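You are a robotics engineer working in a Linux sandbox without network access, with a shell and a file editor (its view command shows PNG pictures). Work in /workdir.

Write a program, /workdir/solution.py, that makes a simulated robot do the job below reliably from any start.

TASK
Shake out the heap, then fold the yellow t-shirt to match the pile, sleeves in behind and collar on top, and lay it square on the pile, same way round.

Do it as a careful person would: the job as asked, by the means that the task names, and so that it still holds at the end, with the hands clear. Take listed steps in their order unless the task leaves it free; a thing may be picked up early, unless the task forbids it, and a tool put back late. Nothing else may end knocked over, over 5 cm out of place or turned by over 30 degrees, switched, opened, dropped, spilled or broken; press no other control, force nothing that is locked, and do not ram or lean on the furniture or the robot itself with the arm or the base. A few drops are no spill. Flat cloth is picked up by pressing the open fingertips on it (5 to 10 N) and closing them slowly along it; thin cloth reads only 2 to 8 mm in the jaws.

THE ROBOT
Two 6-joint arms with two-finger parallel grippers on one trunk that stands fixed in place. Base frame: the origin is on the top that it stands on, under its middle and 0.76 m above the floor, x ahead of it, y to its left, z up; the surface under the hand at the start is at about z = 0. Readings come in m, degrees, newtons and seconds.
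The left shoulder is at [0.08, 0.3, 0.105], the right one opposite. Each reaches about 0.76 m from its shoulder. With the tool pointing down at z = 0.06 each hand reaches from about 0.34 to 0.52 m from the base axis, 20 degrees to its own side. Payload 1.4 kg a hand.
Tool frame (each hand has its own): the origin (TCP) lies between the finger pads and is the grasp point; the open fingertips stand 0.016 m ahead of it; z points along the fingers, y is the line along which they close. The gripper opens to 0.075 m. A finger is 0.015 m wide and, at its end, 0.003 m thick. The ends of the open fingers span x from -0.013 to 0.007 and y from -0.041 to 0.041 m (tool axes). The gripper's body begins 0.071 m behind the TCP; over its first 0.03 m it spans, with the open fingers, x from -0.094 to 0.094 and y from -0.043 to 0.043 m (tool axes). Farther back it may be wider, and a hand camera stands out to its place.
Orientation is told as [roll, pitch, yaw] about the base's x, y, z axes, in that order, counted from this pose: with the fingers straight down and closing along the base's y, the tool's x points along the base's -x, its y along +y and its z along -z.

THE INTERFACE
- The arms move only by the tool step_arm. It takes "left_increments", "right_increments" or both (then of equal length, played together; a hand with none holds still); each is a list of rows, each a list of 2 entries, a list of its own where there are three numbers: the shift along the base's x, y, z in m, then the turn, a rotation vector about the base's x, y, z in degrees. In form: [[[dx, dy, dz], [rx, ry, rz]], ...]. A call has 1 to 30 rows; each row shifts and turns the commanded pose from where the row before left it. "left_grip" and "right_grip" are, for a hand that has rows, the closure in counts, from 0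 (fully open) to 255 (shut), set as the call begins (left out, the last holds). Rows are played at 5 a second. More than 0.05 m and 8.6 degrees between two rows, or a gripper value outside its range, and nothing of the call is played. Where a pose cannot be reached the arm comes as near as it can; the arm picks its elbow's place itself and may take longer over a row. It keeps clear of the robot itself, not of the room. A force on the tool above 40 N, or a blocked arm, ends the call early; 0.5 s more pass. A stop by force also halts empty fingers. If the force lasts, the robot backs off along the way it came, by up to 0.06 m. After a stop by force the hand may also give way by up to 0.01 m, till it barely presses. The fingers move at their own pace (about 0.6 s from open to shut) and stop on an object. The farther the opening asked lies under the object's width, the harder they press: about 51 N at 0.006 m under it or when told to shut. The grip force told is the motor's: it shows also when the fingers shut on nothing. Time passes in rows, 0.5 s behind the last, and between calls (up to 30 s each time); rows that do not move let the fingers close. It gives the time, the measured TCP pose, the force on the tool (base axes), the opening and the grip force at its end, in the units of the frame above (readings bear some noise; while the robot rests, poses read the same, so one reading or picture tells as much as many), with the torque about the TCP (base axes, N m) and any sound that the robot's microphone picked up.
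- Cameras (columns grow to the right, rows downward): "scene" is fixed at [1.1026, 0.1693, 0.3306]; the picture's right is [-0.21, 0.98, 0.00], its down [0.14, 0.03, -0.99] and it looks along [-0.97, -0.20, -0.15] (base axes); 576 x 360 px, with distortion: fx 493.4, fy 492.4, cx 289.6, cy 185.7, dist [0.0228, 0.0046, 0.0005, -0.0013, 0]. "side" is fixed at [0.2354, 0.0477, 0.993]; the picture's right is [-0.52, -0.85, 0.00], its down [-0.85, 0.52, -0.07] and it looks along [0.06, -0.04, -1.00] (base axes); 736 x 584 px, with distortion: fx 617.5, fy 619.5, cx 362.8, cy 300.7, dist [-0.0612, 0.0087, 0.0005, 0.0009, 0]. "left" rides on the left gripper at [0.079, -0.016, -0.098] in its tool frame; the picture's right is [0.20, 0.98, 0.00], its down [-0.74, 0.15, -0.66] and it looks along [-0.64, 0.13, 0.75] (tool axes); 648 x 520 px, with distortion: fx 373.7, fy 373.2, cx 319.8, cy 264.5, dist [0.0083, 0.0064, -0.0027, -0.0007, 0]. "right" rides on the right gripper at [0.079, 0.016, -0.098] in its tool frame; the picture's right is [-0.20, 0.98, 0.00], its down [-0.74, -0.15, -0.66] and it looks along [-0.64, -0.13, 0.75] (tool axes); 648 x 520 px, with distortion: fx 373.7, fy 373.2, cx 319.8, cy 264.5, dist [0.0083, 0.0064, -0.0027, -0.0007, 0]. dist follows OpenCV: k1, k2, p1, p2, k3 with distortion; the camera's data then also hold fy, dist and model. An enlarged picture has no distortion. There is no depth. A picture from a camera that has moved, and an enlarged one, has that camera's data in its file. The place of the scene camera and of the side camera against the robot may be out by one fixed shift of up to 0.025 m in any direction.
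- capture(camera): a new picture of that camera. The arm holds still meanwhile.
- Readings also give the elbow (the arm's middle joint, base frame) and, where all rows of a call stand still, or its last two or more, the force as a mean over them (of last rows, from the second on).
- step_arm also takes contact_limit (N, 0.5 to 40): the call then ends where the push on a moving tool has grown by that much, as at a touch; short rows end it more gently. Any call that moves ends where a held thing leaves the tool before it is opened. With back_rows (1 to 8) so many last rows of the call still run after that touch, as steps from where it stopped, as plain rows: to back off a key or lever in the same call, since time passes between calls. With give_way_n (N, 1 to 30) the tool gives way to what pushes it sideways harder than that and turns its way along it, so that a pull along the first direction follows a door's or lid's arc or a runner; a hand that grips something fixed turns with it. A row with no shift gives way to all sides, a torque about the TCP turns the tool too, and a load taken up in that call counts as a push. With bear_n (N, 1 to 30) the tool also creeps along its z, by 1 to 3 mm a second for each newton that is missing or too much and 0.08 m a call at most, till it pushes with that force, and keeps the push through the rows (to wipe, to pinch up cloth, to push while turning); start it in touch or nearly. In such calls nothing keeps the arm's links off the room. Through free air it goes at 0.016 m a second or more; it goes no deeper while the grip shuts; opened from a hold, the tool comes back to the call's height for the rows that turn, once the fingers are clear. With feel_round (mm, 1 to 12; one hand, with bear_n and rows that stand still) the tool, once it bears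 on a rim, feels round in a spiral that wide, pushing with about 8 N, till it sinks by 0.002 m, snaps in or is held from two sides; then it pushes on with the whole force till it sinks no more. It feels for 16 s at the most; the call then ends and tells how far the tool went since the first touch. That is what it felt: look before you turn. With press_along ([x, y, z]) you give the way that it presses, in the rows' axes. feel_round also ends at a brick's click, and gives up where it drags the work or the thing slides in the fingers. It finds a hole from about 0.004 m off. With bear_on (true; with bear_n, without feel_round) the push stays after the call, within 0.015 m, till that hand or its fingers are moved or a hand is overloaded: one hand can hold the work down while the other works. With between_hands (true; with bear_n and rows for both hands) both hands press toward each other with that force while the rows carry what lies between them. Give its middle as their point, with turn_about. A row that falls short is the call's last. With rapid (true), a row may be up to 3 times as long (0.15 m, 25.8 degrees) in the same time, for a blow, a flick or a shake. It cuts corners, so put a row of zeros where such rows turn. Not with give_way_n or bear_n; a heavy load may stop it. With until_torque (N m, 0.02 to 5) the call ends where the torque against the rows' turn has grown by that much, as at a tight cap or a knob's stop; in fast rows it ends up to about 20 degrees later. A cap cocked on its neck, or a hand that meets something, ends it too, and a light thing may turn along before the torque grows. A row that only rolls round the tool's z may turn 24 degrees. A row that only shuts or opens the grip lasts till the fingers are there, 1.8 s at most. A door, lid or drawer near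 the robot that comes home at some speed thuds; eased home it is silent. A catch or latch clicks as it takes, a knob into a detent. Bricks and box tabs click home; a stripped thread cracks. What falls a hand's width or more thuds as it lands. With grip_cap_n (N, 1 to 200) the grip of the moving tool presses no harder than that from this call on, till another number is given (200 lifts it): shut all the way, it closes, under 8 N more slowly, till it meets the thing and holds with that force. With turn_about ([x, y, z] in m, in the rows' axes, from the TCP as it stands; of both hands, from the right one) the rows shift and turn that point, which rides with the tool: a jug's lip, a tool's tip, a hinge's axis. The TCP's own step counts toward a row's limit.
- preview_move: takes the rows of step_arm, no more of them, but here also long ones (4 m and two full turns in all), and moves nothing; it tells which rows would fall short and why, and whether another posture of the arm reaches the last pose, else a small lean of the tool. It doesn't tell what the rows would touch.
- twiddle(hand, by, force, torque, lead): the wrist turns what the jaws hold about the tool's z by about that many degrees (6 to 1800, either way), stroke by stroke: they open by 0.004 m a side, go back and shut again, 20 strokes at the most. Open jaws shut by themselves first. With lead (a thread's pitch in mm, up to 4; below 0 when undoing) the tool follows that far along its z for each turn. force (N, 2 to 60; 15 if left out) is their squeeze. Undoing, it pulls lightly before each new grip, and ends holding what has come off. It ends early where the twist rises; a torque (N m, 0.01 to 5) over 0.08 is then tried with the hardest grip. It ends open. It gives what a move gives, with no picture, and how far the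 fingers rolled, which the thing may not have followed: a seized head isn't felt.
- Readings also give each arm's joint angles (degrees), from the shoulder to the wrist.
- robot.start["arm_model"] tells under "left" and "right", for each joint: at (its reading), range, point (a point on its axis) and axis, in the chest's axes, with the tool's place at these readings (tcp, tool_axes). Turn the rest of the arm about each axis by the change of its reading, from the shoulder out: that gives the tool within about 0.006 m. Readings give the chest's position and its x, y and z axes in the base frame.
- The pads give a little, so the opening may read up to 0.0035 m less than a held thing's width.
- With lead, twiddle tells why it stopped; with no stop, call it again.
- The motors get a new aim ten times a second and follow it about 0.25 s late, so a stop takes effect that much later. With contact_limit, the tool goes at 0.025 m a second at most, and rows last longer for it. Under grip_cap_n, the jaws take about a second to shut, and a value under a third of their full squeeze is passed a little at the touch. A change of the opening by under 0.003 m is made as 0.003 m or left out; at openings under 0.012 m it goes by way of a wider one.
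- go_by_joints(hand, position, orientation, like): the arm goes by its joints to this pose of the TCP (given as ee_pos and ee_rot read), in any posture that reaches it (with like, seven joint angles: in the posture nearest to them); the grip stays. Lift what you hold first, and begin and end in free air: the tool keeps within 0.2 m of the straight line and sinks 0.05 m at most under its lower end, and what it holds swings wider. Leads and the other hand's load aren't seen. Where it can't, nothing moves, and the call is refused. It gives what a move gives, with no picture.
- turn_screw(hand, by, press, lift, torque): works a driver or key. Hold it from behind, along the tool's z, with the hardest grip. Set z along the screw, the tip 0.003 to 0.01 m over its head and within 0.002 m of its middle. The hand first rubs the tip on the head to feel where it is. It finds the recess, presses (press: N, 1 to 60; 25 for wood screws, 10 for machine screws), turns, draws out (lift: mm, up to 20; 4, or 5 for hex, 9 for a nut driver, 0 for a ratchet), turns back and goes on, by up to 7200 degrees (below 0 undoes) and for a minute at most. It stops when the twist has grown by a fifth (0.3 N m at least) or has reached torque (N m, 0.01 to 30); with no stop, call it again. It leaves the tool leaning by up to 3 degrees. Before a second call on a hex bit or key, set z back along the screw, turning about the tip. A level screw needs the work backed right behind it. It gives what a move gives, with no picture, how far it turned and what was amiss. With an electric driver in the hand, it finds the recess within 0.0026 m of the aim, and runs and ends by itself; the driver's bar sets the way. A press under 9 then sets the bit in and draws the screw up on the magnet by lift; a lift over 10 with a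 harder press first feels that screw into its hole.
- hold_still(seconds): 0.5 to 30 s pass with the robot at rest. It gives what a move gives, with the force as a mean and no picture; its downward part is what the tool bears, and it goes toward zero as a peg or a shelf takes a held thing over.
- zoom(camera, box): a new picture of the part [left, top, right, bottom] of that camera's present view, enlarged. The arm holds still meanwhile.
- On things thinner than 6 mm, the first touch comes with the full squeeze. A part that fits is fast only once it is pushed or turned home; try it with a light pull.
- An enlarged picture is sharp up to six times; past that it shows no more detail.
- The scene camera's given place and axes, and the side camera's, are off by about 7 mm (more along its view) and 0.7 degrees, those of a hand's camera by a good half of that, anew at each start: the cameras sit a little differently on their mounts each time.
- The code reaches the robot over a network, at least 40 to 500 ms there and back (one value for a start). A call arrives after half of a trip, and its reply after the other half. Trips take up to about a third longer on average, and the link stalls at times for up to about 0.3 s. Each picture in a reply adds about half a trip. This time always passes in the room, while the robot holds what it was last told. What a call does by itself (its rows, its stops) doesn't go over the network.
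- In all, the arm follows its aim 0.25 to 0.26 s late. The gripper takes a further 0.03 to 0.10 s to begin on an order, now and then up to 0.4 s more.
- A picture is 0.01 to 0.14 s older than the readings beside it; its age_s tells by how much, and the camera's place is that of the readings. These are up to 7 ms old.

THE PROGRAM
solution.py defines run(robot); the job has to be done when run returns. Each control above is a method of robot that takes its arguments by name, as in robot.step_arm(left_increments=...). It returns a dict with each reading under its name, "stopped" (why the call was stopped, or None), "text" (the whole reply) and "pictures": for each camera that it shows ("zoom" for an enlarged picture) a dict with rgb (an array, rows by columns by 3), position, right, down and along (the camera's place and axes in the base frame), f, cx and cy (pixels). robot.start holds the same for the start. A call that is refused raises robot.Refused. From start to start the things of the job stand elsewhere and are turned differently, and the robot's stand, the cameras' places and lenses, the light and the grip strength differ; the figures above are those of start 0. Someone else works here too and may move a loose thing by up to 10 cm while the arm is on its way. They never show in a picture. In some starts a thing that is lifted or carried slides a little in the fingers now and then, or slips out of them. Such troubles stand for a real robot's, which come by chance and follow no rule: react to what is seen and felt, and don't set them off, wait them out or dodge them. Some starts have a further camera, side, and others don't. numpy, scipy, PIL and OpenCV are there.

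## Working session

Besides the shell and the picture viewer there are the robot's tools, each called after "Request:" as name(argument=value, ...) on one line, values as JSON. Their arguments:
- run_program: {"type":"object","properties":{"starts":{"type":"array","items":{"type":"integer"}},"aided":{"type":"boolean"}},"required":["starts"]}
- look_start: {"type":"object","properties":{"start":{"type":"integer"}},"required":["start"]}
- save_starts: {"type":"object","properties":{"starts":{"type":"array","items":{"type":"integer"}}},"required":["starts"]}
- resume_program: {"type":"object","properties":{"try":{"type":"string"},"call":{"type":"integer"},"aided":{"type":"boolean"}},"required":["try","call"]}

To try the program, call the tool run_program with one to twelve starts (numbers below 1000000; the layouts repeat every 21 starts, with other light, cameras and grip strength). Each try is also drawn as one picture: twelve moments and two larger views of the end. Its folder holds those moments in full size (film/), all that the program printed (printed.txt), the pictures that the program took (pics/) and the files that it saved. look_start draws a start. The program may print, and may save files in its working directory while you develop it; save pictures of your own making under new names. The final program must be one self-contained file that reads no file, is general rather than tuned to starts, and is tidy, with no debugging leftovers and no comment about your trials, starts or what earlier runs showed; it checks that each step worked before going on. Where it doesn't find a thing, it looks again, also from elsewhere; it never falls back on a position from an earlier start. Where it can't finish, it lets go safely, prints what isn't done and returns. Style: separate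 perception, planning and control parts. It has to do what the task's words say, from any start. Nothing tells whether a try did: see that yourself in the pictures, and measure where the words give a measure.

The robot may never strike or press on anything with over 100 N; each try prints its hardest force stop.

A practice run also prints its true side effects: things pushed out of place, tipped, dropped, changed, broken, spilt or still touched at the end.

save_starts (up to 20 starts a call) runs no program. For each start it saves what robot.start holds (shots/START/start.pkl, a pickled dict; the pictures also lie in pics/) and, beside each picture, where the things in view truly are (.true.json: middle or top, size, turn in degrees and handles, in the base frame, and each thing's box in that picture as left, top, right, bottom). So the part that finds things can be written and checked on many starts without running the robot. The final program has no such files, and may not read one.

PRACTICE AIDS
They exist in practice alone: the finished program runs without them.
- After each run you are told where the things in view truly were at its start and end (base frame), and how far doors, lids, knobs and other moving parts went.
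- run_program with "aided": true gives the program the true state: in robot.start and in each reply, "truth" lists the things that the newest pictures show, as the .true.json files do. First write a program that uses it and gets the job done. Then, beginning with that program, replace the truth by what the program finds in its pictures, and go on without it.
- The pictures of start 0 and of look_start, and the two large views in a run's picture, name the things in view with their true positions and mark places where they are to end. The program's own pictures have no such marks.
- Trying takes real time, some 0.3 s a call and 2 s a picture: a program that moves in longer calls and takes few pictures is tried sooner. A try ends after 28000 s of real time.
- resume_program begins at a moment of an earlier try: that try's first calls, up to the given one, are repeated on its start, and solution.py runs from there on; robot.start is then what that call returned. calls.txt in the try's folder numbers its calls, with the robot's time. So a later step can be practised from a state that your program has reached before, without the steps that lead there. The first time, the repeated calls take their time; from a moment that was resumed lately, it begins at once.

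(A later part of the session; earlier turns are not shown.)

```bash
cd /workdir/dev; cat src/a_geometry.py src/b_perception.py
```

```text
"""Shake out a heaped t-shirt, fold it like those on the pile and lay it on the pile.

The parts, in order: geometry, the arms' model, perception, planning, control and the job.
Lengths are in metres and angles in degrees, in the base frame unless told otherwise.
"""
import itertools
import math
from collections import namedtuple

import cv2
import numpy as np
from scipy import ndimage, optimize
from scipy.spatial.transform import Rotation


# ======================================================================================
# Geometry
# ======================================================================================

def vec(*values):
    return np.array(values, float)


def unit(angle):
    return vec(math.cos(math.radians(angle)), math.sin(math.radians(angle)))


def angle_of(v):
    return math.degrees(math.atan2(v[1], v[0]))


def wrap(angle):
    return (angle + 180.0) % 360.0 - 180.0


def at(xy, z):
    return vec(xy[0], xy[1], z)


def norm(v):
    return np.linalg.norm(v, axis=-1)


def about(axis, angle):
    """Rotation matrices about x, y or z (0, 1, 2), one for each angle."""
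    a = np.radians(np.asarray(angle, float))
    i, j = (axis + 1) % 3, (axis + 2) % 3
    m = np.zeros(a.shape + (3, 3))
    m[..., axis, axis] = 1
    m[..., i, i] = m[..., j, j] = np.cos(a)
    m[..., j, i] = np.sin(a)
    m[..., i, j] = -np.sin(a)
    return m


def resample(points, step):
    """Evenly spaced points along a polyline."""
    points = np.asarray(points, float)
    run_length = np.r_[0, np.cumsum(norm(np.diff(points, axis=0)))]
    s = np.linspace(0, run_length[-1], max(2, int(run_length[-1] / step) + 1))
    return np.stack([np.interp(s, run_length, c) for c in points.T], -1)


class Frame:
    """A place and a direction on the table: u runs along the direction, t to its left."""

    def __init__(self, origin, angle):
        self.origin, self.angle = np.asarray(origin, float), float(angle)
        self.axes = np.stack([unit(angle), unit(angle + 90)])

    def world(self, ut):
        return self.origin + np.asarray(ut, float) @ self.axes

    def local(self, xy):
        return (np.asarray(xy, float) - self.origin) @ self.axes.T


# ======================================================================================
# The arms' model
# ======================================================================================

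HANDS = ("left", "right")
SIDE = {"left": 1, "right": -1}
BASE = {hand: vec(0.06, 0.3 * SIDE[hand]) for hand in HANDS}
POST = vec(-0.04, 0)
DOWN = np.diag([-1.0, 1.0, -1.0])
TIP = vec(-0.003, 0, 0.016)                 # the fingertips, from the TCP (tool axes)
CAMERA, CAMERA_SLANT = vec(0.082, 0, -0.114), 40     # from the fingertips; its lean toward them
WRIST_TO_TIP = vec(0.041, 0, 0.1823)
SHOULDER, UPPER_ARM, FOREARM, WRIST_LINK, ELBOW_BEND = (0.02, 0.105), 0.264, 0.2522, 0.074, 13.75
FULL_REACH = 0.71
JOINT_LIMITS = np.array([[-140, 140], [-80, 118], [24, 170], [-88, 88], [-88, 88], [-118, 118]])
LOOK_JOINTS = {"left": vec(34, -16, 92, 82, -53, -112), "right": vec(-34, -16, 92, 82, 53, 112)}

# Balls (x, y, z, radius) that stand for the upper arm, the forearm, the wrist and the gripper.
ARM_BALLS = (
    [(-0.15, 0, 0, 0.036), (-0.1, 0, 0, 0.036), (-0.05, 0, 0, 0.036), (0, 0.038, 0, 0.038), (0, -0.038, 0, 0.038)],
    [(-0.2, 0.035, 0.04, 0.03), (-0.2, -0.035, 0.04, 0.03), (-0.155, 0, 0.04, 0.034), (-0.11, 0, 0.038, 0.036),
     (-0.06, 0, 0.012, 0.032), (-0.005, 0.035, 0, 0.022), (-0.005, -0.035, 0, 0.022)],
    [(-0.025, 0, 0.076, 0.026), (0.015, 0, 0.09, 0.019), (0, 0, 0.035, 0.024)],
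    [(-0.041, 0, -0.158, 0.025), (-0.041, 0, -0.117, 0.025), (-0.1, 0, -0.104, 0.015), (-0.01, 0.042, -0.092, 0.013),
     (-0.01, -0.042, -0.092, 0.013), (-0.045, 0.022, -0.048, 0.01), (-0.045, -0.022, -0.048, 0.01),
     (0, 0.02, -0.01, 0.012), (0, -0.02, -0.01, 0.012), (0.04, 0, -0.11, 0.012), (0.086, 0, -0.117, 0.02)])
BALL_RADII = np.array([ball[3] for part in ARM_BALLS for ball in part])

Pose = namedtuple("Pose", "tip rot")


def attitude(heading, tilt=0.0, roll=0.0):
    """The tool's axes. The fingers close across the heading; tilt leans them along it."""
    return about(2, heading) @ about(1, -np.asarray(tilt)) @ about(0, roll) @ DOWN


def bearing(hand, point):
    return angle_of(point[:2] - BASE[hand])


def joints_for(hand, tip, rot):
    """Joint angles for one pose or an array of them, and how far they are from their limits."""
    wrist = tip - rot @ WRIST_TO_TIP
    dx, dy = wrist[..., 0] - BASE[hand][0], wrist[..., 1] - BASE[hand][1]
    swing, radius = np.degrees(np.arctan2(dy, dx)), np.hypot(dx, dy)
    local = about(2, -swing) @ rot
    yaw = np.degrees(np.arcsin(np.clip(local[..., 1, 2], -1, 1)))
    pitch = np.arctan2(-local[..., 2, 2], local[..., 0, 2])
    rest = about(2, -yaw) @ about(1, -np.degrees(pitch)) @ local
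    roll = np.degrees(np.arctan2(rest[..., 2, 1], rest[..., 1, 1]))
    out = radius - WRIST_LINK * np.cos(pitch) - SHOULDER[0]
    up = wrist[..., 2] + WRIST_LINK * np.sin(pitch) - SHOULDER[1]
    cosine = (out ** 2 + up ** 2 - UPPER_ARM ** 2 - FOREARM ** 2) / (2 * UPPER_ARM * FOREARM)
    bend = np.arccos(np.clip(cosine, -1, 1))
    shoulder = np.degrees(np.arctan2(out, up)
                          - np.arctan2(FOREARM * np.sin(bend), UPPER_ARM + FOREARM * np.cos(bend)))
    elbow = np.degrees(bend) + ELBOW_BEND
    q = np.stack([swing, shoulder, elbow, np.degrees(pitch) + 90 - shoulder - elbow, yaw, roll], -1)
    margin = np.minimum(q - JOINT_LIMITS[:, 0], JOINT_LIMITS[:, 1] - q).min(-1)
    margin = np.where(cosine > 1, -15 - 50 * (cosine - 1), margin)
    return q, np.where(radius < 0.07, -99.0, margin)


def links(hand, q):
    """The places and axes of the elbow's, the forearm's and the wrist's far ends, and the tool's pose."""
    swing, shoulder, elbow, flex, yaw, roll = np.moveaxis(q, -1, 0)
    place = at(BASE[hand], 0) + about(2, swing) @ vec(SHOULDER[0], 0, SHOULDER[1])
    frames = []
    for length, pitch in ((UPPER_ARM, shoulder - 90), (FOREARM, shoulder + elbow - ELBOW_BEND - 90),
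                          (WRIST_LINK, shoulder + elbow + flex - 90)):
        axes = about(2, swing) @ about(1, pitch)
        place = place + length * axes[..., 0]
        frames.append(Pose(place, axes))
    rot = axes @ about(2, yaw) @ about(0, roll) @ about(1, 90)
    return frames + [Pose(place + rot @ WRIST_TO_TIP, rot)]


def balls(hand, tip, rot):
    """The middles of the balls that stand for an arm, in the order of BALL_RADII."""
    frames = links(hand, joints_for(hand, tip, rot)[0])[:3] + [Pose(tip, rot)]
    return np.concatenate([place[..., None, :] + np.array(part)[:, :3] @ np.swapaxes(axes, -1, -2)
                           for (place, axes), part in zip(frames, ARM_BALLS)], -2)


def clearance(left, right):
    """The gap between the two arms, from their balls."""
    gaps = norm(left[..., :, None, :] - right[..., None, :, :]) - BALL_RADII[:, None] - BALL_RADII
    return gaps.min((-1, -2))


def strain(hand, tip, rot, floor=0.0):
    """Zero for a pose that is well in reach, with the gripper's body clear of the arm's own foot,
    of the post between the arms and of what lies under it; else how far the pose is from that."""
    camera = tip + rot @ CAMERA
    body = tip + rot @ vec(-0.02, 0, -0.12)
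    lowest = tip[..., 2] - 0.087 * rot[..., 2, 2] - 0.094 * np.abs(rot[..., 2, 0]) - 0.043 * np.abs(rot[..., 2, 1])
    intrusion = np.maximum.reduce([0.125 - norm(camera[..., :2] - BASE[hand]),
                                   0.16 - norm(body[..., :2] - BASE[hand]),
                                   0.085 - norm(camera[..., :2] - POST),
                                   0.13 - norm(body[..., :2] - POST),
                                   floor + 0.004 - lowest])
    return np.maximum(4 - joints_for(hand, tip, rot)[1], 0) + 300 * np.maximum(intrusion, 0)


def leant(hand, tip, rot):
    """The pose, with the tool leant toward or away from the arm's foot by as little as it needs."""
    if joints_for(hand, tip, rot)[1] >= 4:
        return Pose(tip, rot)
    b = bearing(hand, tip)
    leans = np.arange(-40, 141.0)
    rots = about(2, b) @ about(1, -leans) @ about(2, -b) @ rot
    return Pose(tip, rots[(np.minimum(joints_for(hand, tip, rots)[1], 4) - 0.01 * np.abs(leans)).argmax()])


def highest(hand, place, wished):
    """The wished height, or as much of it as the arm reaches over that place."""
    out = norm(place - BASE[hand]) - SHOULDER[0]
    return min(wished, SHOULDER[1] + math.sqrt(max(FULL_REACH ** 2 - (out + 0.02) ** 2, 0.0)))


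def finger_bodies(pose, opening):
    """Points whose convex hulls hold the two fingers and the front of the gripper."""
    sections = ((0.0185, (-0.013, 0.009), 0.005), (-0.05, (-0.022, 0.019), 0.021), (-0.07, (-0.025, 0.021), 0.024))
    parts = [[(x, side * (opening / 2 + y), z) for z, xs, wide in sections for x in xs for y in (-0.002, wide)]
             for side in (1, -1)]
    parts.append([(x, y, z) for x in (-0.02, 0.024) for y in (-0.047, 0.047) for z in (-0.069, -0.085)])
    return [pose.tip + (np.array(part) - TIP) @ pose.rot.T for part in parts]


def arm_bodies(hand, pose):
    """Points whose convex hulls hold an arm's links, its gripper and its camera."""
    elbow, flex, wrist, _ = (link.tip for link in links(hand, joints_for(hand, *pose)[0]))
    shoulder = at(BASE[hand], SHOULDER[1])
    palm, camera = (pose.tip + pose.rot @ p for p in (vec(0, 0, -0.1), CAMERA))
    ball = np.array([d for d in np.ndindex(3, 3, 3) if d != (1, 1, 1)]) - 1.0
    ball /= norm(ball)[:, None]
    rods = ((shoulder, elbow, 0.06), (elbow, flex, 0.06), (flex, wrist, 0.06), (wrist, palm, 0.065),
            (palm, camera, 0.03))
    return [np.vstack([start + radius * ball, end + radius * ball]) for start, end, radius in rods]


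# ======================================================================================
# Perception
# ======================================================================================

CELL = 0.002                                # the maps' grid; rows run along x, columns along y
MAP_ORIGIN, MAP_SHAPE = vec(-0.1, -0.7), (540, 700)
CLOTH_Z, STRIP_Z, FOLDED_Z = 0.004, 0.009, 0.013     # how high the cloth's edges lie, fold by fold

# Half the shirt's outline: u from the collar's tips toward the hem, t from the middle.
TOP_EDGE = [(0.015, 0), (0.012, 0.035), (0.0, 0.054), (0.010, 0.064), (0.037, 0.137)]
SLEEVE = [(0.037, 0.137), (0.066, 0.195), (0.102, 0.252), (0.188, 0.207), (0.185, 0.168)]
BODY = [(0.185, 0.168), (0.45, 0.153), (0.45, 0)]
SHIRT_LENGTH, HEM_HALF = BODY[1]
FOLDED = TOP_EDGE[:4] + [(0.022, 0.093), (0.213, 0.083), (0.222, 0.074), (0.223, 0)]
FOLDED_LENGTH, PILE_TOP = 0.223, 0.042

STRIP_HALF = 0.089, 0.084                   # at the collar and at the hem

COLLAR_SHOWS, FRONT_SHOWS, HEM_SHOWS = 2.65, 0.052, 0.0055
PILE_BERTH = 0.035

UNSEEN, OTHER, TABLE, SHIRT, PILE_BLUE, PILE_GREEN = range(6)


def mirrored(half):
    """Both halves of an outline that begins or ends on the middle line."""
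    half = np.array(half, float)
    return np.vstack([half[::-1] * (1, -1), half])


SHIRT_OUTLINE = resample(mirrored(TOP_EDGE + SLEEVE[1:] + BODY[1:]), 0.006)
FOLDED_OUTLINE = resample(mirrored(FOLDED), 0.006)
HEM_OUTLINE = (SHIRT_LENGTH, 0) - SHIRT_OUTLINE[SHIRT_OUTLINE[:, 0] > 0.34]


def cell_of(xy):
    return (np.asarray(xy) - MAP_ORIGIN) / CELL


def place_of(cells):
    return np.asarray(cells) * CELL + MAP_ORIGIN


MAP_PLACES = place_of(np.moveaxis(np.indices(MAP_SHAPE), 0, -1)).astype(np.float32)


def sample(grid, xy):
    """A map's values at these places."""
    cells = np.moveaxis(cell_of(xy), -1, 0)
    return ndimage.map_coordinates(grid, cells, order=1, mode="nearest", output=np.float32)


def disc(radius):
    return cv2.getStructuringElement(cv2.MORPH_ELLIPSE, (2 * radius + 1,) * 2)


def grown(mask, radius):
    return cv2.dilate(mask.astype(np.uint8), disc(radius)) > 0


def opened(mask, radius):
    return cv2.morphologyEx(mask.astype(np.uint8), cv2.MORPH_OPEN, disc(radius)) > 0


def closed(mask, radius):
    return cv2.morphologyEx(mask.astype(np.uint8), cv2.MORPH_CLOSE, disc(radius)) > 0


def depth_in(mask):
    """The distance from a mask's border in cells: positive inside, negative outside."""
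    inside = cv2.distanceTransform(mask.astype(np.uint8), cv2.DIST_L2, 5)
    outside = cv2.distanceTransform((~mask).astype(np.uint8), cv2.DIST_L2, 5)
    return np.clip(np.where(mask, inside - 0.5, 0.5 - outside), -1e3, 1e3)


def border_of(mask):
    """The outer border of a mask's largest patch, as (row, column), in order."""
    contours = cv2.findContours(mask.astype(np.uint8), cv2.RETR_EXTERNAL, cv2.CHAIN_APPROX_NONE)[0]
    return max(contours, key=cv2.contourArea)[:, 0, ::-1].astype(float)


def classify(rgb):
    """What each pixel shows, by its colour against the grey of the table."""
    log = np.log(cv2.GaussianBlur(rgb, (0, 0), 0.7).astype(np.float32) + 6)
    red, yellow, light = log[..., 0] - log[..., 1], log[..., 1] - log[..., 2], log[..., 1]
    grey = (np.abs(red) < 0.15) & (yellow > -0.22) & (yellow < 0.12) & (light > math.log(95))
    if grey.mean() > 0.03:
        red, yellow = red - np.median(red[grey]), yellow - np.median(yellow[grey])
    labels = np.full(light.shape, OTHER, np.uint8)
    labels[(np.abs(red) < 0.09) & (red + yellow < 0.13) & (yellow > -0.14)] = TABLE
    labels[(red < -0.2) & (yellow < -0.1)] = PILE_BLUE
    labels[(red < -0.17) & (yellow > 0.05)] = PILE_GREEN
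    labels[(yellow > 0.58) & (red > 0.02) & (red < 0.5) & (yellow > 1.9 * red)] = SHIRT
    return labels


class View:
    """One picture, with the geometry that lays it on the table."""

    def __init__(self, name, picture, bodies=(), shift=(0, 0)):
        self.name, self.rgb = name, picture["rgb"]
        self.position = np.asarray(picture["position"], float)
        self.axes = np.array([picture[k] for k in ("right", "down", "along")], float)
        self.focal = vec(picture["f"], picture.get("fy") or picture["f"])
        self.centre = vec(picture["cx"], picture["cy"])
        dist = picture.get("dist")
        self.dist = np.zeros(5) if dist is None else np.asarray(dist, float)
        self.labels = classify(self.rgb)
        for body in bodies:
            self._hide(body)
        self.position = self.position + at(shift, 0)

    def _hide(self, body):
        """Marks what a part of the robot may cover as unseen, unless it is plainly cloth."""
        body = body[(body - self.position) @ self.axes[2] > 0.02]
        if len(body) > 2:
            cover = np.zeros(self.labels.shape, np.uint8)
            cv2.fillConvexPoly(cover, cv2.convexHull(self.pixels(body).astype(np.int32)), 1)
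            self.labels[(cover > 0) & (self.labels < SHIRT)] = UNSEEN

    def camera(self, change=None):
        """The camera's place and axes after a small turn (degrees) and shift."""
        if change is None:
            return self.position, self.axes
        turn = Rotation.from_rotvec(change[:3], degrees=True).as_matrix()
< truncated lines 344-464 >
...r], merit[better]
            light[better] = view.laid(view.rgb.mean(2).astype(np.float32), z, smooth=True)[better]
        return labels, light

    def whole(self):
        return self.shirt is not None and self.seen.mean() > 0.985


def smooth_border(scene):
    """The silhouette's border in even steps of one cell."""
    border = ndimage.gaussian_filter1d(scene.border, 1.0, axis=0, mode="wrap")
    return resample(np.vstack([border, border[:1]]), CELL)[:-1]


Corner = namedtuple("Corner", "merit place inward edges")


def corners_of(scene, reach=0.028):
    """The silhouette's sharp corners, best first: (merit, place, inward direction, its two edges)."""
    border, n = smooth_border(scene), int(reach / CELL)
    back, ahead = np.roll(border, n, 0) - border, np.roll(border, -n, 0) - border
    cosine = (back * ahead).sum(1) / (norm(back) * norm(ahead) + 1e-9)
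    crooked = np.zeros(len(border))
    for sign, chord in ((1, back), (-1, ahead)):
        for k in range(3, n - 1, 2):
            d = np.roll(border, sign * k, 0) - border
            off = np.abs(d[:, 0] * chord[:, 1] - d[:, 1] * chord[:, 0]) / (norm(chord) + 1e-9)
            crooked = np.maximum(crooked, off)
    convex = sample(scene.depth, border + (back + ahead) / 3) > 0
    seen = sample(grown(scene.labels == UNSEEN, 4), border) < 0.5
    merit = np.minimum(cosine, 0.05) - 90 * crooked + 6 * norm(border - scene.centre)
    peaks = (cosine == ndimage.maximum_filter1d(cosine, n, mode="wrap")) & (cosine > -0.7) & convex & seen
    found = []
    for i in np.flatnonzero(peaks):
        edges = back[i] / norm(back[i]), ahead[i] / norm(ahead[i])
        found.append(Corner(merit[i], border[i], angle_of(edges[0] + edges[1]), [angle_of(e) for e in edges]))
    return sorted(found, key=lambda corner: -corner.merit)


def fitted(scene, outline, frame, scale=0.006):
    """The frame near this one in which an outline lies best on the silhouette's border."""
    def gaps(x):
        moved = Frame(frame.origin + x[:2] * 0.01, frame.angle + x[2] * 3)
        return np.arctan(sample(scene.depth, moved.world(outline)) / scale)

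    x = optimize.least_squares(gaps, np.zeros(3), jac=lambda x: slopes(gaps, x), max_nfev=20).x
    return Frame(frame.origin + x[:2] * 0.01, frame.angle + x[2] * 3)


Collar = namedtuple("Collar", "frame merit front")


def inward_along(scene, border):
    """For each place of the silhouette's border, the direction into the cloth."""
    onward = np.roll(border, -2, 0) - np.roll(border, 2, 0)
    inward = onward[:, ::-1] * (1, -1) / (norm(onward)[:, None] + 1e-9)
    return inward * np.sign(np.mean(sample(scene.depth, border + 0.006 * inward)))


def find_collar(scene, expected=None):
    """The stretch of the silhouette's border that is most like the collar: a hollow arc between
    two tips, with a seam behind it. Less will do where it is expected."""
    border, shade = smooth_border(scene), shade_of(scene.light, scene.shirt)
    inward = inward_along(scene, border)
    middle = (np.roll(border, 6, 0) + np.roll(border, -6, 0)) / 2
    pointed = np.clip(((middle - border) * inward).sum(1) / 0.005, 0, 1)
    seams = np.array([sample(shade, border + d * inward) for d in np.arange(0.009, 0.0165, 0.0015)])
    best = (-math.inf, None)
    for length in range(44, 64, 2):
        index = (np.arange(len(border))[:, None] + np.arange(length + 1)) % len(border)
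        arcs = border[index] - border[index[:, :1]]
        width = norm(arcs[:, -1])[:, None] + 1e-9
        along = arcs[:, -1] / width
        across = along[:, ::-1] * (1, -1)
        across *= np.sign((across * inward[index[:, length // 2]]).sum(1))[:, None]
        bow = 1 - (2 * np.einsum("npi,ni->np", arcs, along) / width - 1) ** 2
        offset = np.einsum("npi,ni->np", arcs, across)
        hollow = (offset * bow).sum(1) / ((bow * bow).sum(1) + 1e-9)
        rough = (offset - hollow[:, None] * bow).std(1)
        seam = np.percentile(seams[:, index[:, 7:-7]], 35, axis=2).max(0)
        merit = (np.clip(seam / 0.03, -1, 1.3) + np.minimum(hollow / 0.01, 1) - np.maximum(hollow - 0.022, 0) / 0.01
                 + 0.6 * (pointed[index[:, 0]] + pointed[index[:, -1]]) - rough / 0.003)
        if expected is not None:
            merit += np.clip(2 - norm(border[index[:, length // 2]] - expected) / 0.04, 0, 1)
        i = merit.argmax()
        if merit[i] > best[0]:
            best = (merit[i], Frame(border[index[i, [0, -1]]].mean(0), angle_of(across[i])))
    merit, frame = best
    return Collar(frame, merit, neckline_strength(shade, frame))


Hem = namedtuple("Hem", "frame misfit")


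def find_hem(scene):
    """The stretch of the border that is most like the hem: long and straight between square corners.
    Its frame looks toward the collar."""
    border, span = smooth_border(scene), round(0.22 / CELL)
    inward = inward_along(scene, border)
    stretches = border[(np.arange(len(border))[:, None] + np.arange(span + 1)) % len(border)]
    crooked = norm(stretches - np.linspace(stretches[:, 0], stretches[:, -1], span + 1, axis=1)).mean(1)
    hems = []
    for i in sorted(range(0, len(border), 20), key=lambda i: crooked[i])[:10]:
        into = np.roll(inward, -i, 0)[:span].sum(0)
        frame = fitted(scene, HEM_OUTLINE, Frame(stretches[i].mean(0), angle_of(into)), 0.012)
        hems.append(Hem(frame, np.minimum(np.abs(sample(scene.depth, frame.world(HEM_OUTLINE))), 0.03).mean()))
    return min(hems, key=lambda hem: hem.misfit)


Folded = namedtuple("Folded", "frame seen misfit sure")


def find_folded(mask, hidden, light):
    """A folded shirt's frame, the share of its outline that is seen, the misfit there, and
    whether its neckline bears the direction out."""
    depth, known = depth_in(mask) * CELL, (~grown(hidden, 3)).astype(np.float32)
    middle = vec(FOLDED_LENGTH / 2, 0)

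    def frame_at(x):
        return Frame(Frame(x[:2] * 0.01, x[2] * 3).world(-middle), x[2] * 3)

    def gaps(x):
        outline = frame_at(x).world(FOLDED_OUTLINE)
        seen = sample(known, outline)
        return np.r_[np.arctan(sample(depth, outline) / 0.008) * seen, 0.6 * (1 - seen)]

    shade, fits = shade_of(light, mask), []
    for angle in range(0, 360, 30):
        fit = optimize.least_squares(gaps, vec(*MAP_PLACES[mask].mean(0) * 100, angle / 3),
                                     jac=lambda x: slopes(gaps, x), max_nfev=15)
        fits.append((fit.cost, frame_at(fit.x)))
    fits = [(cost, frame, neckline_strength(shade, frame)) for cost, frame in sorted(fits, key=lambda f: f[0])[:6]]
    _, frame, neckline = min(fits, key=lambda fit: fit[0] - 500 * min(fit[2], 0.04))
    outline = frame.world(FOLDED_OUTLINE)
    seen = sample(known, outline) > 0.5
    misfit = np.abs(sample(depth, outline[seen])).mean() if seen.any() else math.inf
    return Folded(frame, seen.mean(), misfit, neckline > 0.025)


def find_pile(scene):
    """The pile's top shirt, or None."""
    labels, light = scene.merged(PILE_TOP - 0.004)
    top = patch_near(closed(labels == PILE_BLUE, 2), vec(0.35, 0), 0.012)
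    if top is None:
        return None
    return find_folded(ndimage.binary_fill_holes(top), (labels == UNSEEN) | (labels == SHIRT), light)


def shade_of(light, mask):
    """How much darker each cell of a garment is than the cloth around it."""
    inner = (~grown(~mask, 2)).astype(np.float32)
    log = np.log(light + 5)
    near, far = (cv2.GaussianBlur(log * inner, (0, 0), s) / (cv2.GaussianBlur(inner, (0, 0), s) + 1e-4)
                 for s in (0.8, 4))
    return (far - near) * inner


def neckline_strength(shade, frame):
    """How plainly the deep front neckline shows below the collar's tips at this frame."""
    a = np.radians(np.linspace(-62, 62, 30))
    depth, width, aside = (g[..., None] for g in np.meshgrid(
        np.arange(0.048, 0.076, 0.002), (0.056, 0.062, 0.068), np.arange(-0.008, 0.009, 0.004)))
    arcs = np.stack([depth * np.cos(a), width * np.sin(a) + aside], -1)
    return float(np.median(sample(shade, frame.world(arcs)), -1).max())


def border_place(scene, start, toward, length):
    """The place that far along the silhouette's border from a start."""
    border = smooth_border(scene)
    i = norm(border - start).argmin()
    sense = 1 if (border[(i + 8) % len(border)] - border[i - 8]) @ toward > 0 else -1
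    return border[(i + sense * round(length / CELL)) % len(border)]


def inward_at(scene, place):
    """The direction in which one gets deepest into the silhouette from a place."""
    ways = np.array([unit(angle) for angle in range(0, 360, 15)])
    return ways[sample(scene.depth, place + 0.015 * ways).argmax()]


def filling(outline, step=0.01):
    """Points that fill an outline evenly."""
    outline = np.asarray(outline, np.float32)
    grid = np.stack(np.meshgrid(*(np.arange(lo + step / 2, hi, step)
                                  for lo, hi in zip(outline.min(0), outline.max(0)))), -1).reshape(-1, 2)
    return grid[[cv2.pointPolygonTest(outline, tuple(map(float, p)), False) > 0 for p in grid]]


def strip_half(u):
    """Half the width that the shirt is to have once its sides are folded in."""
    return np.interp(u, (0, SHIRT_LENGTH), STRIP_HALF)


def extent(points, frame, side, stations):
    """How far points reach to one side of a frame's middle line, at stations along it."""
    u, t = frame.local(points).T
    return np.array([(side * t[np.abs(u - station) < 0.005]).max(initial=0) for station in stations])


def line_through(x, y):
    """The slope and the offset of the line that suits most of the points."""
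    i, j = np.triu_indices(len(x), len(x) // 3)
    slope = np.median((y[j] - y[i]) / (x[j] - x[i]))
    return vec(slope, np.median(y - slope * x))


Laid = namedtuple("Laid", "frame length folded wide narrow whole")


def find_laid(scene, collar):
    """The shirt as it lies at full length: its frame and length; the sides that are folded in; for each
    side the most by which it is wider and narrower than its fold would be; and the share of the body
    that is there. None if it lies too short for that."""
    frame = Frame(collar.frame.origin, angle_of(scene.centre - collar.frame.origin))
    for _ in range(3):
        u, t = frame.local(scene.points).T
        length = min(u[np.abs(t - lane) < 0.012].max(initial=0) for lane in (-0.06, 0, 0.06))
        if length < 0.36:
            return None
        stations = np.arange(0.04, length - 0.015, 0.01)
        edges = {side: extent(scene.points, frame, side, stations) for side in (1, -1)}
        folded = [side for side in edges if np.median(edges[side]) < 0.12]
        if folded:
            slope, aside = np.mean([side * line_through(stations, edges[side] - strip_half(stations))
                                    for side in folded], 0)
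            aside += (len(folded) == 1) * np.clip(frame.local(collar.frame.origin)[1] - aside, -0.005, 0.005)
        else:
            slope, aside = np.median(((edges[1] - edges[-1]) / 2 / stations)[stations > 0.25]), 0
        frame = Frame(frame.world((0, aside)), frame.angle + math.degrees(slope))
    excess = {side: extent(scene.points, frame, side, stations) - strip_half(stations) for side in edges}
    u, t = BODY_FILLING.T
    body = BODY_FILLING[(u < length) & np.all([side * t < 0.07 for side in folded] + [u > 0], 0)]
    return Laid(frame, length, folded, {side: over.max() for side, over in excess.items()},
                {side: -over.min() for side, over in excess.items()},
                np.mean(sample(scene.depth, frame.world(body)) > -0.004))


BODY_FILLING = filling(mirrored(TOP_EDGE[:4] + [(0.03, 0.1), (0.2, 0.145), (SHIRT_LENGTH, 0.135), (SHIRT_LENGTH, 0)]))
Package = namedtuple("Package", "frame length width misfit sure")


def find_package(scene):
    """The folded shirt: a frame at its middle that looks toward the crease, its size, how far its
    outline is from that of the pile's shirts, and whether its neckline shows."""
    folded = find_folded(scene.shirt, scene.labels == UNSEEN, scene.light)
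    low, high = np.percentile(folded.frame.local(scene.border), (3, 97), axis=0)
    return Package(Frame(folded.frame.world((low + high) / 2), folded.frame.angle), *(high - low),
                   folded.misfit, folded.sure)


def offset_seen(scene, view, place):
    """How far a close view shows the cloth near a place from where the scene has it, and the misfit left."""
    half, search, band = 60, 25, 0.008
    labels = view.laid(view.labels, scene.z)
    near = np.clip(depth_in(closed(labels == SHIRT, 2)) * CELL, -band, band)
    spread = 0.03 + 0.5 * max(sample(scene.depth, place[None])[0], 0)
    weight = (~grown(labels == UNSEEN, 4) * np.where(np.abs(near) < band, 1, 0.1)
              * np.exp(-0.5 * (norm(MAP_PLACES - place) / spread) ** 2))
    row, column = np.round(cell_of(place)).astype(int)

    def window(grid, size):
        return cv2.getRectSubPix(grid.astype(np.float32), (2 * size + 1,) * 2, (float(column), float(row)))

    weight = window(weight, half)
    cost = cv2.matchTemplate(window(np.clip(scene.depth, -band, band), half + search), window(near, half),
                             cv2.TM_SQDIFF, mask=np.sqrt(weight)) / (weight.sum() + 1e-6)
    offsets = (search - np.moveaxis(np.indices(cost.shape), 0, -1)) * CELL
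    best = np.unravel_index((cost + 4e-6 * np.log1p((norm(offsets) / 0.012) ** 2)).argmin(), cost.shape)
    return offsets[best], math.sqrt(max(cost[best], 0))


class Room:
    """What is known of the table: where its top ends and where the pile and other things stand."""

    def __init__(self):
        self.labels = np.zeros(MAP_SHAPE, np.uint8)
        self.edge = self.pile = None

    def learn(self, scene):
        fresh = scene.labels != UNSEEN
        if scene.shirt is not None:
            fresh &= ~grown(scene.shirt, 4)
        self.labels[fresh] = scene.labels[fresh]
        beyond = opened(closed((self.labels == OTHER) | (self.labels == SHIRT), 2), 10)
        self.edge = -depth_in(beyond) * CELL
        self.pile = -depth_in(opened(closed(self.labels >= PILE_BLUE, 3), 5)) * CELL

    def pile_place(self):
        return MAP_PLACES[self.pile < 0].mean(0) if (self.pile < 0).any() else None

    def free(self, places):
        """Whether the fingers can be set on the table at these places."""
        return (sample(self.edge, places) > 0.015) & (sample(self.pile, places) > PILE_BERTH)

    def cramped(self, places):
        """How badly the pile or the table's edge is in the way of fingers at these places."""
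        return ((np.maximum(PILE_BERTH + 0.015 - sample(self.pile, places), 0) / 0.01) ** 2
                + (np.clip(0.03 - sample(self.edge, places), 0, 0.1) / 0.015) ** 2)

    def hazard(self, places):
        """How bad it is for cloth to lie at these places."""
        return (np.clip((0.015 - sample(self.edge, places)) / 0.03, 0, 4)
                + 1.5 * np.clip((0.015 - sample(self.pile, places)) / 0.03, 0, 2))
```

```bash
cd /workdir/dev; sed -n 122,255p src/b_perception.py
```

```text
    def camera(self, change=None):
        """The camera's place and axes after a small turn (degrees) and shift."""
        if change is None:
            return self.position, self.axes
        turn = Rotation.from_rotvec(change[:3], degrees=True).as_matrix()
        return self.position + change[3:], self.axes @ turn.T

    def pixels(self, points, change=None):
        position, axes = self.camera(change)
        d = (points - position) @ axes.T
        depth = np.maximum(d[..., 2], 1e-3)
        x, y = np.clip(d[..., 0] / depth, -3, 3), np.clip(d[..., 1] / depth, -3, 3)
        k1, k2, p1, p2, _ = self.dist
        r2 = x * x + y * y
        scale = 1 + k1 * r2 + k2 * r2 * r2
        return np.stack([x * scale + 2 * p1 * x * y + p2 * (r2 + 2 * x * x),
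                         y * scale + 2 * p2 * x * y + p1 * (r2 + 2 * y * y)], -1) * self.focal + self.centre

    def rays(self, pixels):
        matrix = np.array([[self.focal[0], 0, self.centre[0]], [0, self.focal[1], self.centre[1]], [0, 0, 1]])
        flat = cv2.undistortPoints(np.asarray(pixels, float).reshape(-1, 1, 2), matrix, self.dist)[:, 0]
        return np.c_[flat, np.ones(len(flat))]

    def ground(self, rays, z, change=None):
        position, axes = self.camera(change)
        d = rays @ axes
        return position + d * ((z - position[2]) / np.minimum(d[:, 2], -0.05))[:, None]

    def laid(self, image, z, smooth=False):
        """An image of this picture's size, laid on the map at this height."""
        step = 10
        coarse = place_of(np.moveaxis(np.indices(np.array(MAP_SHAPE) // step), 0, -1) * step + (step - 1) / 2)
        uv = self.pixels(np.dstack([coarse, np.full(coarse.shape[:2], z)])).astype(np.float32)
        uv = cv2.resize(uv, MAP_SHAPE[::-1], interpolation=cv2.INTER_LINEAR)
        return cv2.remap(image, uv[..., 0], uv[..., 1], cv2.INTER_LINEAR if smooth else cv2.INTER_NEAREST)

    def steepness(self):
        """For each cell of the map, the sine of the angle under which the camera sees it."""
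        return self.position[2] / np.hypot(norm(MAP_PLACES - self.position[:2]), self.position[2])


def patch_near(mask, place, least_area):
    """The patch of a mask that lies nearest to a place, or None."""
    count, index, stats, centres = cv2.connectedComponentsWithStats(opened(mask, 1).astype(np.uint8))
    large = [k for k in range(1, count) if stats[k, cv2.CC_STAT_AREA] * CELL ** 2 >= least_area]
    if not large:
        return None
    return index == min(large, key=lambda k: norm(place_of(centres[k, ::-1]) - place))


def shirt_in(labels, place):
    """The shirt's silhouette on a map of labels: the yellow patch near the place, holes filled."""
    patch = patch_near(closed(labels == SHIRT, 2), place, 0.006)
    if patch is None or norm(MAP_PLACES[patch].mean(0) - place) > 0.42:
        return None
    return ndimage.binary_fill_holes(patch)


def align(views, place, z):
    """Corrects the hand cameras' poses so that all views agree on the shirt's outline."""
    marks = []
    for view in views:
        labels = view.laid(view.labels, z)
        shirt = shirt_in(labels, place)
        if shirt is None:
            continue
        known = ~grown(labels == UNSEEN, 3)
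        border = border_of(shirt).astype(int)
        border = border[known[tuple(border.T)]][::4]
        if len(border) > 15:
            rays = view.rays(view.pixels(np.c_[place_of(border), np.full(len(border), z)]))
            marks.append((view, rays, depth_in(shirt) * CELL, known.astype(np.float32)))
    loose = [view for view, *_ in marks if view.name in HANDS]
    if len(marks) < 2:
        return
    spread = vec(2.5, 2.5, 2.5, 0.006, 0.006, 0.006)

    def misfit(x, scale):
        change = {view: x[6 * k:6 * k + 6] * spread for k, view in enumerate(loose)}
        terms = [x]
        for view, rays, _, _ in marks:
            points = view.ground(rays, z, change.get(view))
            for other, _, depth, known in marks:
                if other is not view:
                    position, axes = other.camera(change.get(other))
                    seen_at = other.ground((points - position) @ axes.T, z)[:, :2]
                    gap = (sample(depth, seen_at) - CELL / 2) / scale
                    terms.append(np.arctan(gap) * sample(known, seen_at))
        return np.concatenate(terms)

    x = np.zeros(6 * len(loose))
    for scale in (0.02, 0.005):
        x = optimize.least_squares(misfit, x + 1e-3, args=(scale,), max_nfev=10,
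                                   jac=lambda x, scale: slopes(misfit, x, scale)).x
    for k, view in enumerate(loose):
        view.position, view.axes = view.camera(x[6 * k:6 * k + 6] * spread)


def slopes(function, x, *args):
    here = function(x, *args)
    return np.stack([(function(x + 0.02 * e, *args) - here) / 0.02 for e in np.eye(len(x))], -1)


class Scene:
    """The views of one moment, merged into a map of the table."""

    def __init__(self, views, place, z=CLOTH_Z):
        self.views, self.z = views, z
        self.labels, self.light = self.merged(z)
        self.shirt = shirt_in(self.labels, place)
        if self.shirt is not None:
            self.depth = depth_in(self.shirt) * CELL
            self.points = MAP_PLACES[self.shirt].astype(float)
            self.centre, self.area = self.points.mean(0), len(self.points) * CELL ** 2
            self.border = place_of(border_of(self.shirt))
            self.seen = sample(grown(self.labels == UNSEEN, 3), self.border) < 0.5

    def merged(self, z):
        """Labels and brightness at this height, each cell from the view that sees it best."""
        labels, light = np.zeros(MAP_SHAPE, np.uint8), np.zeros(MAP_SHAPE, np.float32)
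        best = np.zeros(MAP_SHAPE)
        for view in self.views:
            own = view.laid(view.labels, z)
            merit = np.where(own == UNSEEN, 0, view.steepness() + (view.name == "side"))
            better = merit > best
            labels[better], best[better] = own[better], merit[better]
            light[better] = view.laid(view.rgb.mean(2).astype(np.float32), z, smooth=True)[better]
        return labels, light

    def whole(self):
        return self.shirt is not None and self.seen.mean() > 0.985
```

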